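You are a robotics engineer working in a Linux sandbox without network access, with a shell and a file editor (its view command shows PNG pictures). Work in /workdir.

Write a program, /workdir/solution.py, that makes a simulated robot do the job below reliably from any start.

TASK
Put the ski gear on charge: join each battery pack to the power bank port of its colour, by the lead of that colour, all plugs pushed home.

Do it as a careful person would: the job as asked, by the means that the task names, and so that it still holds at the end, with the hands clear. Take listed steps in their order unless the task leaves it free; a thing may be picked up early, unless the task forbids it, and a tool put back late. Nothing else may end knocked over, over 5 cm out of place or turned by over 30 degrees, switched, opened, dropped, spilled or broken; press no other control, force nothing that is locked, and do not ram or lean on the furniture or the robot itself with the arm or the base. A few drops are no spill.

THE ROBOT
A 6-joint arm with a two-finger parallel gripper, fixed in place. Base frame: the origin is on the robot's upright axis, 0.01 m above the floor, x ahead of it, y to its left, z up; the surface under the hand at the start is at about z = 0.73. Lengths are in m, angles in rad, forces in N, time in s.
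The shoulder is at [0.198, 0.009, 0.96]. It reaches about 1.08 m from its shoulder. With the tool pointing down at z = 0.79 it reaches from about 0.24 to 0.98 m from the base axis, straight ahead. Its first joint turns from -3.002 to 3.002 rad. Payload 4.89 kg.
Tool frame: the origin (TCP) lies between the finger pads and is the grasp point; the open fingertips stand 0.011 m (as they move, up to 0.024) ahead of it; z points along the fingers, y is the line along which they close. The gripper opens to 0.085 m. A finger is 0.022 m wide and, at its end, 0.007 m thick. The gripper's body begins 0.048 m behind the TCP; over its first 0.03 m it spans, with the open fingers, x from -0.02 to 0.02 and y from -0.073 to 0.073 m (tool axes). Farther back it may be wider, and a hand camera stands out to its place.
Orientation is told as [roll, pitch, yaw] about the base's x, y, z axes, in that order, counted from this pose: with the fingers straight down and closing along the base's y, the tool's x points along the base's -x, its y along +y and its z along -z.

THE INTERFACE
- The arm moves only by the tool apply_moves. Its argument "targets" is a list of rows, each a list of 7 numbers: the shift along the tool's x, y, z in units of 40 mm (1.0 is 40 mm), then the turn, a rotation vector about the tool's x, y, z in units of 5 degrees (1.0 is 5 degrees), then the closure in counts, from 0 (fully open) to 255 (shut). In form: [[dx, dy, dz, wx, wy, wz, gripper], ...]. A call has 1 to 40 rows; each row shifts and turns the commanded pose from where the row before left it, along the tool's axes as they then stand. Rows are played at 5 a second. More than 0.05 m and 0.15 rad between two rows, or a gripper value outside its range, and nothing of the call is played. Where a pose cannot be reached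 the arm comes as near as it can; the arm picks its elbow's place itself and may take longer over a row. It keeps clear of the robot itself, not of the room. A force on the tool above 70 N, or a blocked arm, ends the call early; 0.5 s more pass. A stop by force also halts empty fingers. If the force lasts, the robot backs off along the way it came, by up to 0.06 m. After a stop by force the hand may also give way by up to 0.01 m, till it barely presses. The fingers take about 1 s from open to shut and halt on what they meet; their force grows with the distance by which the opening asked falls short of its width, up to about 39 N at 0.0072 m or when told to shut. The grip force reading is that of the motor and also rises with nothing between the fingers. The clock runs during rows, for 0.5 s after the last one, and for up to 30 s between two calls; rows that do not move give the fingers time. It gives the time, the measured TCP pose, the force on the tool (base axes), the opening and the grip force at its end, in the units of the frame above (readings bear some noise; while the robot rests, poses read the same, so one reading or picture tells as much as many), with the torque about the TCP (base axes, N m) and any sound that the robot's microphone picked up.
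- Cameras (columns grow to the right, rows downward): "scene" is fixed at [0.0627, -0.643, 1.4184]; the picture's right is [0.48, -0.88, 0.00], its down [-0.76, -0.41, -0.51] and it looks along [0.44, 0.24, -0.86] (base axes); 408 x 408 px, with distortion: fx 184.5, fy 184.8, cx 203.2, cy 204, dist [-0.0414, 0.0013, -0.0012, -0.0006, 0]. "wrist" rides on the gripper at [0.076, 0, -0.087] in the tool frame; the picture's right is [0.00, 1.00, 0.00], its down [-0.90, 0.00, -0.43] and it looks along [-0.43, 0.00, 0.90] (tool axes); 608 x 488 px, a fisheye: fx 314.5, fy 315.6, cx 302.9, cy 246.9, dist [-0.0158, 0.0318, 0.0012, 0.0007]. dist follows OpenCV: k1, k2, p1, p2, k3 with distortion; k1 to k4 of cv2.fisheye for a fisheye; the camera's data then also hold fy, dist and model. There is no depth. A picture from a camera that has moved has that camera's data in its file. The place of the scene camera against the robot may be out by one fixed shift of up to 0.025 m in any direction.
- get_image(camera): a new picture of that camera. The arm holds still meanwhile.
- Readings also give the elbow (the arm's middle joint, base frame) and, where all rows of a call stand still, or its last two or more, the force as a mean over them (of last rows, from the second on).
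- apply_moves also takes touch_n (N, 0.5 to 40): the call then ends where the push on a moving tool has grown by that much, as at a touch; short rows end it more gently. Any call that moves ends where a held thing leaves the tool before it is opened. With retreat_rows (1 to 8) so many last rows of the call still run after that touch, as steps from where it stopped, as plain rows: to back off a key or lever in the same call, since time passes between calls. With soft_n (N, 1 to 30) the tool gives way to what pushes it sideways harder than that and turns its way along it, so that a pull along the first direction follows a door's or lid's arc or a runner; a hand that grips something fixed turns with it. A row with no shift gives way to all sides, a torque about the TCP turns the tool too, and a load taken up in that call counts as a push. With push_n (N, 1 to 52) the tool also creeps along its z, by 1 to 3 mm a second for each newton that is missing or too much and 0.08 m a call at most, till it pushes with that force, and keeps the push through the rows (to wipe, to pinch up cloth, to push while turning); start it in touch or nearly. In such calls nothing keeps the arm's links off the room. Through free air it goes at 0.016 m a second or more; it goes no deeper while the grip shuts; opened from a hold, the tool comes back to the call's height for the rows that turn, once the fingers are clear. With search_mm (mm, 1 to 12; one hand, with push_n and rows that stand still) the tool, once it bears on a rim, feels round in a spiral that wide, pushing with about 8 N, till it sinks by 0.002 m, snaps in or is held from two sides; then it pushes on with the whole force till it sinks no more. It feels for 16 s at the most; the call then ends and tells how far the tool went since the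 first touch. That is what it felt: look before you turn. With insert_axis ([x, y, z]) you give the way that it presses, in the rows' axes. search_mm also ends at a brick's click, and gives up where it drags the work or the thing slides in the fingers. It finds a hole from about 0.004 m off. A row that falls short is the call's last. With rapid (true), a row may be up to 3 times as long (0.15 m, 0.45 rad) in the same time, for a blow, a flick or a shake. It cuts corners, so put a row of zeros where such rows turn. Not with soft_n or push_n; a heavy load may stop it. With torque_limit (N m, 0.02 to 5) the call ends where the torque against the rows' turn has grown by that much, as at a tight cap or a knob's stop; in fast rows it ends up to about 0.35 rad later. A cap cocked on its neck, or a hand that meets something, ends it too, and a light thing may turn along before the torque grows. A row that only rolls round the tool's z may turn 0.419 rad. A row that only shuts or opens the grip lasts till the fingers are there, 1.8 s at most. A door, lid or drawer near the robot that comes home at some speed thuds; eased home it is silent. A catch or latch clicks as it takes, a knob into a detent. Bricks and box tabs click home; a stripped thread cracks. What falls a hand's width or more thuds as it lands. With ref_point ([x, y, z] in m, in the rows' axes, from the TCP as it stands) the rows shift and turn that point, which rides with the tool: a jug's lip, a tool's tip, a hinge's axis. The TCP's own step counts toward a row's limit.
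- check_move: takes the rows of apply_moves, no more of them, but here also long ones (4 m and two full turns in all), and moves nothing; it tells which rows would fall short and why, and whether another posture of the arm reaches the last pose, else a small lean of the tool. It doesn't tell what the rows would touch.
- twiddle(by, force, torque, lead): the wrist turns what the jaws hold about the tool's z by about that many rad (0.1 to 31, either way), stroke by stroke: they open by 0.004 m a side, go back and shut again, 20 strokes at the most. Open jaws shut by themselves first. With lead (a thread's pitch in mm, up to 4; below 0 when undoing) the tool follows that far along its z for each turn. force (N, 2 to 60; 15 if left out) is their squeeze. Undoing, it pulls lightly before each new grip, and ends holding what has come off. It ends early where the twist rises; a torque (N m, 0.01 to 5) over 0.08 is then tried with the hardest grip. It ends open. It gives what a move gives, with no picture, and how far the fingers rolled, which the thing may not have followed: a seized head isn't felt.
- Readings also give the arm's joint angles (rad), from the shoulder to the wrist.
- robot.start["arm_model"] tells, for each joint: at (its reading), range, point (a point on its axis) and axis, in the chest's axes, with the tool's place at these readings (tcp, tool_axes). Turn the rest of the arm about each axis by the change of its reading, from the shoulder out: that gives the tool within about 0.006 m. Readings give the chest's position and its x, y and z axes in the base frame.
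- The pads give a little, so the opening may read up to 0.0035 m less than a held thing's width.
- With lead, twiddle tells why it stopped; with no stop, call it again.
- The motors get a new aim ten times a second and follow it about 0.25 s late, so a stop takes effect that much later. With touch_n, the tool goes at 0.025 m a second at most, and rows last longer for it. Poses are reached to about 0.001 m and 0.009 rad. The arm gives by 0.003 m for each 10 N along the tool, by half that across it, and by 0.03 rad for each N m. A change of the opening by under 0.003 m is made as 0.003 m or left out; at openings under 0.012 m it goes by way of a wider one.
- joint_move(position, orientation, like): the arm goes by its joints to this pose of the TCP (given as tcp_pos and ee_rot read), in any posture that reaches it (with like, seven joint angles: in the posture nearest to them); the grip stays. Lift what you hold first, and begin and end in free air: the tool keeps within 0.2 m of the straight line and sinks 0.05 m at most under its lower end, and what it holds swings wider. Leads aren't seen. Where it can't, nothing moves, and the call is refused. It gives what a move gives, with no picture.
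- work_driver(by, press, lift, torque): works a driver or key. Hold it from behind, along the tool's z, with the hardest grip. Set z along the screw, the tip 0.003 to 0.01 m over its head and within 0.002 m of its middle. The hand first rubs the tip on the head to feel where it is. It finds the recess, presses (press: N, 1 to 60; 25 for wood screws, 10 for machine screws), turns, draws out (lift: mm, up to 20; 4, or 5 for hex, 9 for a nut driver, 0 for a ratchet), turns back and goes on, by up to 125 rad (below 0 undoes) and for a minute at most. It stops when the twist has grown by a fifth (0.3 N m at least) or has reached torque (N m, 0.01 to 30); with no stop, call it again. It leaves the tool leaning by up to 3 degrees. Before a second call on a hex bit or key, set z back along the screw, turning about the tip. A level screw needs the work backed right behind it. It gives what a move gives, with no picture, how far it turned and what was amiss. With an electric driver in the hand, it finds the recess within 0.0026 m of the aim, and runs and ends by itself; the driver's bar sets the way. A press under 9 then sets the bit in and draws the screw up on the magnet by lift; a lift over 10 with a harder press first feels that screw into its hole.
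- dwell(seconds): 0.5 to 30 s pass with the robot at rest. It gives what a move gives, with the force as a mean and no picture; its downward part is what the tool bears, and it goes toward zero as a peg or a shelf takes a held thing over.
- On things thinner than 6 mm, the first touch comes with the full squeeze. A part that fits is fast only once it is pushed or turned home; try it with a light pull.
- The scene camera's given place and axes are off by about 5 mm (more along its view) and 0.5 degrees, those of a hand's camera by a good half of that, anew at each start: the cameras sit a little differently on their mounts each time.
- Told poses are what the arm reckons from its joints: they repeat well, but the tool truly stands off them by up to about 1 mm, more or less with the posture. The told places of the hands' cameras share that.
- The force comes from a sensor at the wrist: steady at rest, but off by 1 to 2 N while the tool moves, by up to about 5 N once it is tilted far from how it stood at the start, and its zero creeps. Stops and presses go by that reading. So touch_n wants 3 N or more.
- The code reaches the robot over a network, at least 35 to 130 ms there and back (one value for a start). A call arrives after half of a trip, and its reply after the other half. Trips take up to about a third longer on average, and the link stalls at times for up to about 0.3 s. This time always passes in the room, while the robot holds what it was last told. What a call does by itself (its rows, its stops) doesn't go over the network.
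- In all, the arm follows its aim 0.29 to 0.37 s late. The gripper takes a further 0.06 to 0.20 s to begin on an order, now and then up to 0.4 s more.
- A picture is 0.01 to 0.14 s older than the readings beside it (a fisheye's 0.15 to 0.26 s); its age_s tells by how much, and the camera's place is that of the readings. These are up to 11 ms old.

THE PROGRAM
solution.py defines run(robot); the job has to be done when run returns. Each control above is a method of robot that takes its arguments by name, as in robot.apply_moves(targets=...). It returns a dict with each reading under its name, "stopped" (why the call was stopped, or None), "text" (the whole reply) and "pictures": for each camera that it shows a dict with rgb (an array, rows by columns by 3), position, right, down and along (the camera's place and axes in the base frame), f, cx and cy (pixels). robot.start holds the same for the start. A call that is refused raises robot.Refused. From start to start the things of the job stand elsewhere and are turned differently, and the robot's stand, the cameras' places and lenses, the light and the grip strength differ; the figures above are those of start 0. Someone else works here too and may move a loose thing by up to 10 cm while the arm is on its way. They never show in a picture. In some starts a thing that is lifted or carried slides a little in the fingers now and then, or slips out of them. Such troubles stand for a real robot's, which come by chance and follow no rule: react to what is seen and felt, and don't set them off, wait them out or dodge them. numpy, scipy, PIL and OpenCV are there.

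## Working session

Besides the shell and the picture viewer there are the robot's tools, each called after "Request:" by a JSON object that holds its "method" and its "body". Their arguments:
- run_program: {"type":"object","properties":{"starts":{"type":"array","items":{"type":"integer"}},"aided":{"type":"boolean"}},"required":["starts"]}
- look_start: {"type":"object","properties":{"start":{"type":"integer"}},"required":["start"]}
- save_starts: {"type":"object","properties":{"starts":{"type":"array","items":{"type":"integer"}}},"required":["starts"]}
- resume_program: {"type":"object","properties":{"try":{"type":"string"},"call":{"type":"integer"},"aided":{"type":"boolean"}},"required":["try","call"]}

Start 0 reads:
time: 0.0
tcp_pos: [0.218, -0.3777, 1.0769]
ee_rot: [0.0, 0.0, 0.0]
contact_force: [0.0, 0.0, 0.0]
torque: [0.0, 0.0, 0.0]
gripper_width: 0.0853
grasp_force: 0.1
joint angles: [-1.508, -0.241, 0.0, 1.95, 1.709, 1.571, -1.508]
elbow: [0.061, 0.102, 1.3728]
chest position: [0.0001, 0.0002, 0.9602]
chest axes: [[1.0, 0.0, 0.0], [0.0, 1.0, 0.0], [0.0, 0.0, 1.0]]
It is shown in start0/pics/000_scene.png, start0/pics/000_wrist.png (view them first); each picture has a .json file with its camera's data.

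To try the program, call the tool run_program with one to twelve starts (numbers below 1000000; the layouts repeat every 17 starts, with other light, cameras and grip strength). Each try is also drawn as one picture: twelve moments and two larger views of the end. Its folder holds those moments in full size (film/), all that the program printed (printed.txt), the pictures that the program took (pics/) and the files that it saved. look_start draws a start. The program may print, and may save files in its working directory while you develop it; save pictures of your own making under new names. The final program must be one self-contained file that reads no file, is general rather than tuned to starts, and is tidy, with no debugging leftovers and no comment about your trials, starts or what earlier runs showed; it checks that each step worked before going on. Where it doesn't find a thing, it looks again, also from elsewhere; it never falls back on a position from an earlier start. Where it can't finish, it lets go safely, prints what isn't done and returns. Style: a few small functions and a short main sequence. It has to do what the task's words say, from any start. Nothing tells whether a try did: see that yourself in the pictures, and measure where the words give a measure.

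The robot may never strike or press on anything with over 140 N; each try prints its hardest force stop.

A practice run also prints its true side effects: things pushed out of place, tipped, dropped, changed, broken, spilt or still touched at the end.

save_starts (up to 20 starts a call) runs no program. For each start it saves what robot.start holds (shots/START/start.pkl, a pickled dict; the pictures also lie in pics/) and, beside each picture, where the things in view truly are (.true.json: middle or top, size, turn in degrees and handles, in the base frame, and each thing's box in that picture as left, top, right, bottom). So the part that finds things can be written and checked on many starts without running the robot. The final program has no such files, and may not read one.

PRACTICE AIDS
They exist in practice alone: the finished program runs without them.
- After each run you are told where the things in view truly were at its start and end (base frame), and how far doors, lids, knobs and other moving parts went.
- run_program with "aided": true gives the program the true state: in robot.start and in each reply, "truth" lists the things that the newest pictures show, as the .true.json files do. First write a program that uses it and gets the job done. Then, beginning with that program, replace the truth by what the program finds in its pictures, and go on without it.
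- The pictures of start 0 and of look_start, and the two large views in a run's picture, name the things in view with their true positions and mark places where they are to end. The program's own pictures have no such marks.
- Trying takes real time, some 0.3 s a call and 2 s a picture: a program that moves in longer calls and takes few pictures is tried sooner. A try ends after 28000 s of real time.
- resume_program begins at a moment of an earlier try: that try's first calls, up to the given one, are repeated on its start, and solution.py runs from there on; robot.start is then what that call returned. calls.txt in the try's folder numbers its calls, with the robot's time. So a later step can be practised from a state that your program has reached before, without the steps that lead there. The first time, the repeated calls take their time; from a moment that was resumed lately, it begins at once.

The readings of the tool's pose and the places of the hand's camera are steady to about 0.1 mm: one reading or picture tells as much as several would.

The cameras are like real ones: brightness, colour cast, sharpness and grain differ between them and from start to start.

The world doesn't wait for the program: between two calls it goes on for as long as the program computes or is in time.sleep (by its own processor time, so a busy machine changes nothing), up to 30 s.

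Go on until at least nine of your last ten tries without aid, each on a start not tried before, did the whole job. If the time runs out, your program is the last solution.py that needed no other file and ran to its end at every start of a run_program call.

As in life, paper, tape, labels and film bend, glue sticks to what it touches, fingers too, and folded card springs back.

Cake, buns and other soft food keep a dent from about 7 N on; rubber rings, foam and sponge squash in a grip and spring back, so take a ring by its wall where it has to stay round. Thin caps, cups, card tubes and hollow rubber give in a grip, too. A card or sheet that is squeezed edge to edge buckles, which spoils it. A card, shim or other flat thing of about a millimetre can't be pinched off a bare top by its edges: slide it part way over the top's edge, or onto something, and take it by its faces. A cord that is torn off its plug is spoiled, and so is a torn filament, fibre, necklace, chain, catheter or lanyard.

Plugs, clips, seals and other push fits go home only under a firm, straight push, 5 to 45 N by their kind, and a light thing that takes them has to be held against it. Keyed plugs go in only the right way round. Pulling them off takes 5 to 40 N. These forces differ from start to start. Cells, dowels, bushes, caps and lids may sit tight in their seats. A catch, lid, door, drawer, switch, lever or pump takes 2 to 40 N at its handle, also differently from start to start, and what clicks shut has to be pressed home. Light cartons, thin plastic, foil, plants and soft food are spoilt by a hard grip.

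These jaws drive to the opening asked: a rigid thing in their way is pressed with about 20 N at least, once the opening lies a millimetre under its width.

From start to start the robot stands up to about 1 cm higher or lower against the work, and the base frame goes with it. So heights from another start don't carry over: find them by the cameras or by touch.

```bash
cd /workdir; ls -laR . | head -50; cat start0/pics/*.json; nproc; free -g; python3 -c "import cv2, scipy, numpy; print(cv2.__version__, scipy.__version__, numpy.__version__)"
```

```text
.:
total 16
drwxr-xr-x  4 agent agent 4096 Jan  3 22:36 .
drwxr-xr-x 22 root  root  4096 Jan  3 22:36 ..
drwxr-xr-x  2 agent agent 4096 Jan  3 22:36 pics
drwxr-xr-x  3 agent agent 4096 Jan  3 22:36 start0

./pics:
total 8
drwxr-xr-x 2 agent agent 4096 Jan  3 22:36 .
drwxr-xr-x 4 agent agent 4096 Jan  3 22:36 ..

./start0:
total 12
drwxr-xr-x 3 agent agent 4096 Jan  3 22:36 .
drwxr-xr-x 4 agent agent 4096 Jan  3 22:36 ..
drwxr-xr-x 2 agent agent 4096 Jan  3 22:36 pics

./start0/pics:
total 808
drwxr-xr-x 2 agent agent   4096 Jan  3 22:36 .
drwxr-xr-x 3 agent agent   4096 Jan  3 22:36 ..
-rw-r--r-- 1 agent agent    278 Jan  1  1970 000_scene.json
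-rw-r--r-- 1 agent agent 311532 Jan  1  1970 000_scene.png
-rw-r--r-- 1 agent agent    270 Jan  1  1970 000_wrist.json
-rw-r--r-- 1 agent agent 494111 Jan  1  1970 000_wrist.png
{"position": [0.0627, -0.643, 1.4184], "right": [0.4814, -0.8765, 0.0], "down": [-0.7552, -0.4148, -0.5075], "along": [0.4449, 0.2443, -0.8616], "f": 184.5, "cx": 203.2, "cy": 204.0, "fy": 184.8, "dist": [-0.0414, 0.0013, -0.0012, -0.0006, 0], "model": "radial", "age_s": 0.105}{"position": [0.1416, -0.3776, 1.1636], "right": [0.0013, 1.0, 0.001], "down": [0.9021, -0.0016, 0.4316], "along": [0.4316, 0.0003, -0.9021], "f": 314.5, "cx": 302.9, "cy": 246.9, "fy": 315.6, "dist": [-0.0158, 0.0318, 0.0012, 0.0007], "model": "fisheye", "age_s": 0.23}2
               total        used        free      shared  buff/cache   available
Mem:               3           0           3           0           0           3
Swap:              0           0           0
4.12.0 1.16.1 2.3.5
```

View /workdir/start0/pics/000_scene.png

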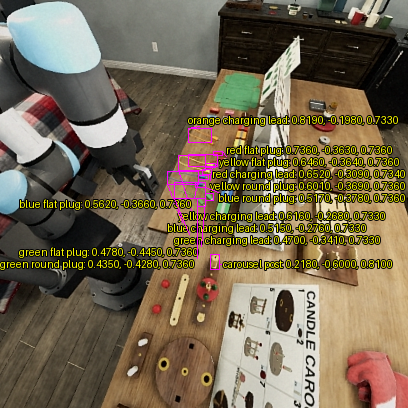

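View /workdir/start0/pics/000_wrist.png

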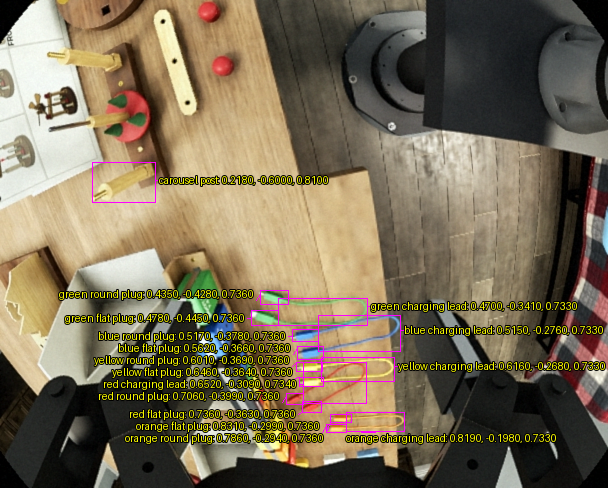

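Request:
{"method": "save_starts", "body": {"starts": [0,1,2,3,4,5,6,7,8,9,10,11,12,13,14,15,16]}}

```text
shots/0: start.pkl, pics/000_scene.true.json, pics/000_wrist.true.json
shots/1: start.pkl, pics/000_scene.true.json, pics/000_wrist.true.json
shots/2: start.pkl, pics/000_scene.true.json, pics/000_wrist.true.json
shots/3: start.pkl, pics/000_scene.true.json, pics/000_wrist.true.json
shots/4: start.pkl, pics/000_scene.true.json, pics/000_wrist.true.json
shots/5: start.pkl, pics/000_scene.true.json, pics/000_wrist.true.json
shots/6: start.pkl, pics/000_scene.true.json, pics/000_wrist.true.json
shots/7: start.pkl, pics/000_scene.true.json, pics/000_wrist.true.json
shots/8: start.pkl, pics/000_scene.true.json, pics/000_wrist.true.json
shots/9: start.pkl, pics/000_scene.true.json, pics/000_wrist.true.json
shots/10: start.pkl, pics/000_scene.true.json, pics/000_wrist.true.json
shots/11: start.pkl, pics/000_scene.true.json, pics/000_wrist.true.json
shots/12: start.pkl, pics/000_scene.true.json, pics/000_wrist.true.json
shots/13: start.pkl, pics/000_scene.true.json, pics/000_wrist.true.json
shots/14: start.pkl, pics/000_scene.true.json, pics/000_wrist.true.json
shots/15: start.pkl, pics/000_scene.true.json, pics/000_wrist.true.json
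shots/16: start.pkl, pics/000_scene.true.json, pics/000_wrist.true.json
```

Request:
{"method": "look_start", "body": {"start": 1}}

```text
time: 0.0
tcp_pos: [0.3853, -0.229, 1.0461]
ee_rot: [0.0, 0.0, 0.0]
contact_force: [0.0, 0.0, 0.0]
torque: [0.0, 0.0, 0.0]
gripper_width: 0.0853
grasp_force: 0.1
joint angles: [-0.956, -0.258, 0.0, 2.042, 1.784, 1.571, -0.956]
elbow: [0.003, 0.0931, 1.3712]
chest position: [0.0003, -0.0001, 0.96]
chest axes: [[1.0, 0.0004, 0.0], [-0.0004, 1.0, 0.0], [0.0, 0.0, 1.0]]
pictures: runs/002_start1/pics/000_scene.png, runs/002_start1/pics/000_wrist.png
```

```bash
cd /workdir; ls -R shots/0; cat shots/0/pics/000_scene.true.json; echo; cat shots/0/pics/000_wrist.true.json; python3 -c "
import pickle
s=pickle.load(open('shots/0/start.pkl','rb'))
for k,v in s.items():
    if k!='pictures': print(k,v)
for c,p in s['pictures'].items():
    print(c,{k:(v if k!='rgb' else v.shape) for k,v in p.items()})
"
```

```text
shots/0:
pics
start.pkl

shots/0/pics:
000_scene.json
000_scene.png
000_scene.true.json
000_wrist.json
000_wrist.png
000_wrist.true.json
{"time_s": 0.0, "things": [{"name": "red charging lead", "centre": [0.652, -0.309, 0.734], "corners": [[0.625, -0.258, 0.736], [0.598, -0.282, 0.733], [0.69, -0.383, 0.736], [0.722, -0.346, 0.736]], "top_z": 0.736, "box": [188, 154, 217, 166]}, {"name": "red flat plug", "centre": [0.736, -0.363, 0.736], "size": [0.017, 0.011, 0.048], "yaw": -141.0, "tilt": 90, "foot_top_z": [0.73, 0.741], "box": [213, 151, 222, 155]}, {"name": "red round plug", "centre": [0.706, -0.399, 0.736], "size": [0.013, 0.012, 0.048], "yaw": -137.0, "tilt": 90, "foot_top_z": [0.73, 0.742]}, {"name": "orange charging lead", "centre": [0.819, -0.198, 0.733], "corners": [[0.81, -0.139, 0.732], [0.788, -0.272, 0.736], [0.834,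 -0.277, 0.736], [0.845, -0.139, 0.732]], "top_z": 0.736, "box": [188, 128, 211, 142]}, {"name": "orange flat plug", "centre": [0.831, -0.299, 0.736], "size": [0.017, 0.011, 0.048], "yaw": 174.0, "tilt": 90, "foot_top_z": [0.73, 0.741]}, {"name": "orange round plug", "centre": [0.786, -0.294, 0.736], "size": [0.013, 0.012, 0.048], "yaw": 174.0, "tilt": 90, "foot_top_z": [0.73, 0.742]}, {"name": "yellow charging lead", "centre": [0.616, -0.268, 0.733], "corners": [[0.597, -0.211, 0.732], [0.599, -0.347, 0.736], [0.642, -0.342, 0.736], [0.631, -0.205, 0.732]], "top_z": 0.736, "box": [178, 155, 205, 170]}, {"name": "yellow flat plug", "centre": [0.646, -0.364, 0.736], "size": [0.017, 0.011, 0.048], "yaw": -171.0, "tilt": 89, "foot_top_z": [0.73, 0.742], "box": [205, 163, 215, 167]}, {"name": "yellow round plug", "centre": [0.601, -0.369, 0.736], "size": [0.013, 0.012, 0.048], "yaw": -175.0, "tilt": 90, "foot_top_z": [0.73, 0.742], "box": [202, 169, 211, 174]}, {"name": "blue charging lead", "centre": [0.515, -0.276, 0.733], "corners": [[0.518, -0.213, 0.732], [0.484, -0.222, 0.732], [0.512, -0.356, 0.736], [0.556, -0.345, 0.736]], "top_z": 0.736, "box": [167, 171, 198, 184]}, {"name": "blue flat plug", "centre": [0.562, -0.366, 0.736], "size": [0.017, 0.011, 0.048], "yaw": -166.0, "tilt": 90, "foot_top_z": [0.73, 0.741], "box": [198, 175, 208, 179]}, {"name": "blue round plug", "centre": [0.517, -0.378, 0.736], "size": [0.013, 0.012, 0.048], "yaw": -166.0, "tilt": 90, "foot_top_z": [0.73, 0.742], "box": [195, 182, 205, 187]}, {"name": "green charging lead", "centre": [0.47, -0.341, 0.733], "corners": [[0.449, -0.28, 0.732], [0.443, -0.408, 0.736], [0.486, -0.425, 0.736], [0.48, -0.28, 0.732]], "top_z": 0.736, "box": [174, 182, 205, 198]}, {"name": "green flat plug", "centre":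 [0.478, -0.445, 0.736], "size": [0.017, 0.011, 0.048], "yaw": 158.0, "tilt": 90, "foot_top_z": [0.73, 0.741], "box": [205, 193, 213, 200]}, {"name": "green round plug", "centre": [0.435, -0.428, 0.736], "size": [0.013, 0.012, 0.048], "yaw": 158.0, "tilt": 90, "foot_top_z": [0.73, 0.742], "box": [197, 198, 205, 206]}, {"name": "carousel post", "centre": [0.218, -0.6, 0.81], "size": [0.02, 0.02, 0.149], "yaw": -167.0, "tilt": 0, "foot_top_z": [0.735, 0.884], "box": [210, 254, 219, 269]}]}
{"time_s": 0.0, "things": [{"name": "red charging lead", "centre": [0.652, -0.309, 0.734], "corners": [[0.625, -0.258, 0.736], [0.598, -0.282, 0.733], [0.69, -0.383, 0.736], [0.722, -0.346, 0.736]], "top_z": 0.736, "box": [303, 362, 366, 403]}, {"name": "red flat plug", "centre": [0.736, -0.363, 0.736], "size": [0.017, 0.011, 0.048], "yaw": -141.0, "tilt": 90, "foot_top_z": [0.73, 0.741], "box": [302, 401, 321, 412]}, {"name": "red round plug", "centre": [0.706, -0.399, 0.736], "size": [0.013, 0.012, 0.048], "yaw": -137.0, "tilt": 90, "foot_top_z": [0.73, 0.742], "box": [286, 393, 303, 404]}, {"name": "orange charging lead", "centre": [0.819, -0.198, 0.733], "corners": [[0.81, -0.139, 0.732], [0.788, -0.272, 0.736], [0.834, -0.277, 0.736], [0.845, -0.139, 0.732]], "top_z": 0.736, "box": [346, 412, 404, 431]}, {"name": "orange flat plug", "centre": [0.831, -0.299, 0.736], "size": [0.017, 0.011, 0.048], "yaw": 174.0, "tilt": 90, "foot_top_z": [0.73, 0.741], "box": [326, 424, 346, 432]}, {"name": "orange round plug", "centre": [0.786, -0.294, 0.736], "size": [0.013, 0.012, 0.048], "yaw": 174.0, "tilt": 90, "foot_top_z": [0.73, 0.742], "box": [330, 414, 351, 422]}, {"name": "yellow charging lead", "centre": [0.616, -0.268, 0.733], "corners": [[0.597, -0.211, 0.732], [0.599, -0.347, 0.736], [0.642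, -0.342, 0.736], [0.631, -0.205, 0.732]], "top_z": 0.736, "box": [321, 357, 394, 381]}, {"name": "yellow flat plug", "centre": [0.646, -0.364, 0.736], "size": [0.017, 0.011, 0.048], "yaw": -171.0, "tilt": 89, "foot_top_z": [0.73, 0.742], "box": [299, 377, 323, 386]}, {"name": "yellow round plug", "centre": [0.601, -0.369, 0.736], "size": [0.013, 0.012, 0.048], "yaw": -175.0, "tilt": 90, "foot_top_z": [0.73, 0.742], "box": [296, 362, 322, 371]}, {"name": "blue charging lead", "centre": [0.515, -0.276, 0.733], "corners": [[0.518, -0.213, 0.732], [0.484, -0.222, 0.732], [0.512, -0.356, 0.736], [0.556, -0.345, 0.736]], "top_z": 0.736, "box": [318, 315, 400, 351]}, {"name": "blue flat plug", "centre": [0.562, -0.366, 0.736], "size": [0.017, 0.011, 0.048], "yaw": -166.0, "tilt": 90, "foot_top_z": [0.73, 0.741], "box": [297, 346, 323, 359]}, {"name": "blue round plug", "centre": [0.517, -0.378, 0.736], "size": [0.013, 0.012, 0.048], "yaw": -166.0, "tilt": 90, "foot_top_z": [0.73, 0.742], "box": [292, 329, 318, 341]}, {"name": "green charging lead", "centre": [0.47, -0.341, 0.733], "corners": [[0.449, -0.28, 0.732], [0.443, -0.408, 0.736], [0.486, -0.425, 0.736], [0.48, -0.28, 0.732]], "top_z": 0.736, "box": [278, 298, 367, 325]}, {"name": "green flat plug", "centre": [0.478, -0.445, 0.736], "size": [0.017, 0.011, 0.048], "yaw": 158.0, "tilt": 90, "foot_top_z": [0.73, 0.741], "box": [251, 310, 278, 325]}, {"name": "green round plug", "centre": [0.435, -0.428, 0.736], "size": [0.013, 0.012, 0.048], "yaw": 158.0, "tilt": 90, "foot_top_z": [0.73, 0.742], "box": [260, 290, 288, 304]}, {"name": "carousel post", "centre": [0.218, -0.6, 0.81], "size": [0.02, 0.02, 0.149], "yaw": -167.0, "tilt": 0, "foot_top_z": [0.735, 0.884], "box": [92, 162, 155, 202]}]}stopped None
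text time: 0.0
tcp_pos: [0.218, -0.3777, 1.0769]
ee_rot: [0.0, 0.0, 0.0]
contact_force: [0.0, 0.0, 0.0]
torque: [0.0, 0.0, 0.0]
gripper_width: 0.0853
grasp_force: 0.1
joint angles: [-1.508, -0.241, 0.0, 1.95, 1.709, 1.571, -1.508]
elbow: [0.061, 0.102, 1.3728]
chest position: [0.0001, 0.0002, 0.9602]
chest axes: [[1.0, 0.0, 0.0], [0.0, 1.0, 0.0], [0.0, 0.0, 1.0]]
time 0.0
tcp_pos [0.218, -0.3777, 1.0769]
ee_rot [0.0, 0.0, 0.0]
contact_force [0.0, 0.0, 0.0]
torque [0.0, 0.0, 0.0]
gripper_width 0.0853
grasp_force 0.1
joint angles [-1.508, -0.241, 0.0, 1.95, 1.709, 1.571, -1.508]
elbow [0.061, 0.102, 1.3728]
chest position [0.0001, 0.0002, 0.9602]
chest axes [[1.0, 0.0, 0.0], [0.0, 1.0, 0.0], [0.0, 0.0, 1.0]]
arm_model {'at': [-1.50796, -0.24051, 0.0, 1.94901, 1.7078, 1.57097, -1.50727], 'range': [[-2.96706, 2.96706], [-1.65806, 1.95477], [0.0, 0.0], [0.03491, 2.86234], [-1.15192, 4.76475], [-2.96706, 2.96706], [-3.05433, 3.05433]], 'point': [[0.06, 0.0, 0.0], [0.1977, 0.0087, 0.0], [0.1977, 0.0087, 0.0], [0.0606, 0.1015, 0.4128], [0.085, -0.286, 0.359], [0.2118, -0.2781, 0.359], [0.218, -0.3778, 0.2589]], 'axis': [[0.0, 0.0, 1.0], [0.998, 0.0628, 0.0], [0.0, 0.0, 0.0], [0.998, 0.0628, 0.0], [-0.998, -0.0628, 0.0], [-0.0628, 0.998, 0.0006], [-0.0002, 0.0006, -1.0]], 'slides': [False, False, False, False, False, False, False], 'tcp': [0.218, -0.3777, 0.1169], 'tool_axes': [[-1.0, 0.0007, 0.0002], [0.0007, 1.0, 0.0006], [-0.0002, 0.0006, -1.0]]}
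scene {'position': array([ 0.0627, -0.643 ,  1.4184]), 'right': array([ 0.4814, -0.8765,  0.    ]), 'down': array([-0.7552, -0.4148, -0.5075]), 'along': array([ 0.4449,  0.2443, -0.8616]), 'f': 184.5, 'cx': 203.2, 'cy': 204.0, 'fy': 184.8, 'dist': array([-0.0414,  0.0013, -0.0012, -0.0006,  0.    ]), 'model': 'radial', 'age_s': 0.105, 'rgb': (408, 408, 3)}
wrist {'position': array([ 0.1416, -0.3776,  1.1636]), 'right': array([0.0013, 1.    , 0.001 ]), 'down': array([ 0.9021, -0.0016,  0.4316]), 'along': array([ 4.316e-01,  3.000e-04, -9.021e-01]), 'f': 314.5, 'cx': 302.9, 'cy': 246.9, 'fy': 315.6, 'dist': array([-0.0158,  0.0318,  0.0012,  0.0007]), 'model': 'fisheye', 'age_s': 0.23, 'rgb': (488, 608, 3)}
```

View /workdir/runs/002_start1/pics/000_wrist.png

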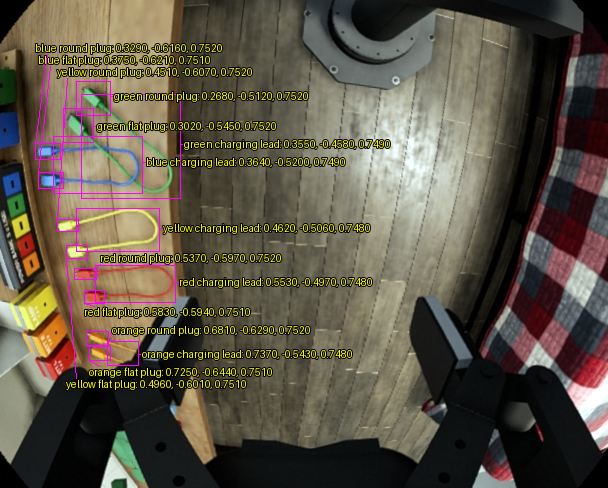

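View /workdir/runs/002_start1/pics/000_scene.png

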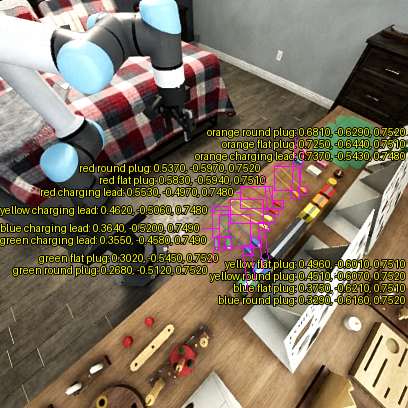

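```bash
cd /workdir; mkdir -p dev; cat > dev/mont.py <<'E'
import pickle, numpy as np, cv2
for cam,cols in (('scene',3),('wrist',3)):
  for part,rng in enumerate((range(0,9),range(9,17))):
    ims=[]
    for i in rng:
        s=pickle.load(open(f'shots/{i}/start.pkl','rb'))
        im=s['pictures'][cam]['rgb'][:,:,::-1].copy()
        if cam=='scene': print(i,im.shape,s['tcp_pos'],s['pictures'][cam]['position'],s['pictures'][cam]['f'],s['pictures']['wrist']['f'],s['pictures']['wrist']['rgb'].shape, s['chest position'])
        im=cv2.resize(im,(608,608) if cam=='scene' else (608,488),interpolation=cv2.INTER_CUBIC)
        cv2.putText(im,str(i),(10,30),0,1,(0,255,255),2)
        ims.append(im)
    while len(ims)%cols: ims.append(ims[0]*0)
    cv2.imwrite(f'dev/m_{cam}{part}.png',np.vstack([np.hstack(ims[j:j+cols]) for j in range(0,len(ims),cols)]))
E
python3 dev/mont.py
```

```text
0 (408, 408, 3) [0.218, -0.3777, 1.0769] [ 0.0627 -0.643   1.4184] 184.5 314.5 (488, 608, 3) [0.0001, 0.0002, 0.9602]
1 (408, 408, 3) [0.3853, -0.229, 1.0461] [ 0.0607 -0.6403  1.4338] 182.3 314.5 (488, 608, 3) [0.0003, -0.0001, 0.96]
2 (408, 408, 3) [0.5551, -0.3155, 1.0597] [0.4055 0.472  1.3003] 188.1 314.5 (488, 608, 3) [-0.0, 0.0001, 0.9602]
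3 (408, 408, 3) [0.5882, -0.2589, 1.0915] [0.3944 0.4745 1.2712] 213.3 314.5 (488, 608, 3) [-0.0001, 0.0, 0.96]
4 (408, 408, 3) [0.1053, -0.5883, 1.0281] [ 0.393  -0.498   1.4264] 208.3 314.5 (488, 608, 3) [-0.0001, 0.0, 0.9599]
5 (408, 408, 3) [0.2337, -0.5271, 1.0386] [0.3912 0.4771 1.4339] 205.0 314.5 (488, 608, 3) [0.0, 0.0002, 0.9601]
6 (408, 408, 3) [-0.0356, -0.5596, 1.1098] [ 0.0507 -0.6454  1.4156] 191.3 314.5 (488, 608, 3) [-0.0001, -0.0, 0.9599]
7 (408, 408, 3) [0.0524, -0.5195, 1.0274] [ 0.3956 -0.5015  1.426 ] 175.0 314.5 (488, 608, 3) [0.0001, -0.0, 0.9599]
8 (408, 408, 3) [0.0185, -0.6121, 1.0477] [ 0.3913 -0.5075  1.4202] 208.6 314.5 (488, 608, 3) [0.0001, -0.0001, 0.9601]
9 (408, 408, 3) [-0.0518, -0.5577, 1.107] [ 0.388  -0.5059  1.4356] 194.7 314.5 (488, 608, 3) [0.0, 0.0, 0.96]
10 (408, 408, 3) [0.4682, -0.1247, 1.0539] [0.2177 0.6243 1.4342] 200.4 314.5 (488, 608, 3) [-0.0002, 0.0, 0.9599]
11 (408, 408, 3) [-0.1831, -0.7537, 1.0444] [ 0.2123 -0.6472  1.4291] 165.5 314.5 (488, 608, 3) [0.0001, -0.0, 0.96]
12 (408, 408, 3) [0.0216, -0.4681, 1.0362] [ 0.2174 -0.6441  1.4301] 197.4 314.5 (488, 608, 3) [-0.0, -0.0001, 0.9599]
13 (408, 408, 3) [0.3445, -0.3005, 1.0219] [0.4095 0.4745 1.2779] 188.8 314.5 (488, 608, 3) [0.0002, 0.0, 0.9599]
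14 (408, 408, 3) [0.1153, -0.4229, 1.116] [ 0.395  -0.4985  1.431 ] 165.5 314.5 (488, 608, 3) [0.0002, 0.0001, 0.9599]
15 (408, 408, 3) [0.3359, -0.3947, 1.0924] [ 0.0629 -0.6392  1.4311] 221.1 314.5 (488, 608, 3) [0.0001, 0.0002, 0.9601]
16 (408, 408, 3) [0.0744, -0.4681, 1.0615] [ 0.3919 -0.4969  1.4167] 182.8 314.5 (488, 608, 3) [-0.0, -0.0002, 0.9601]
```

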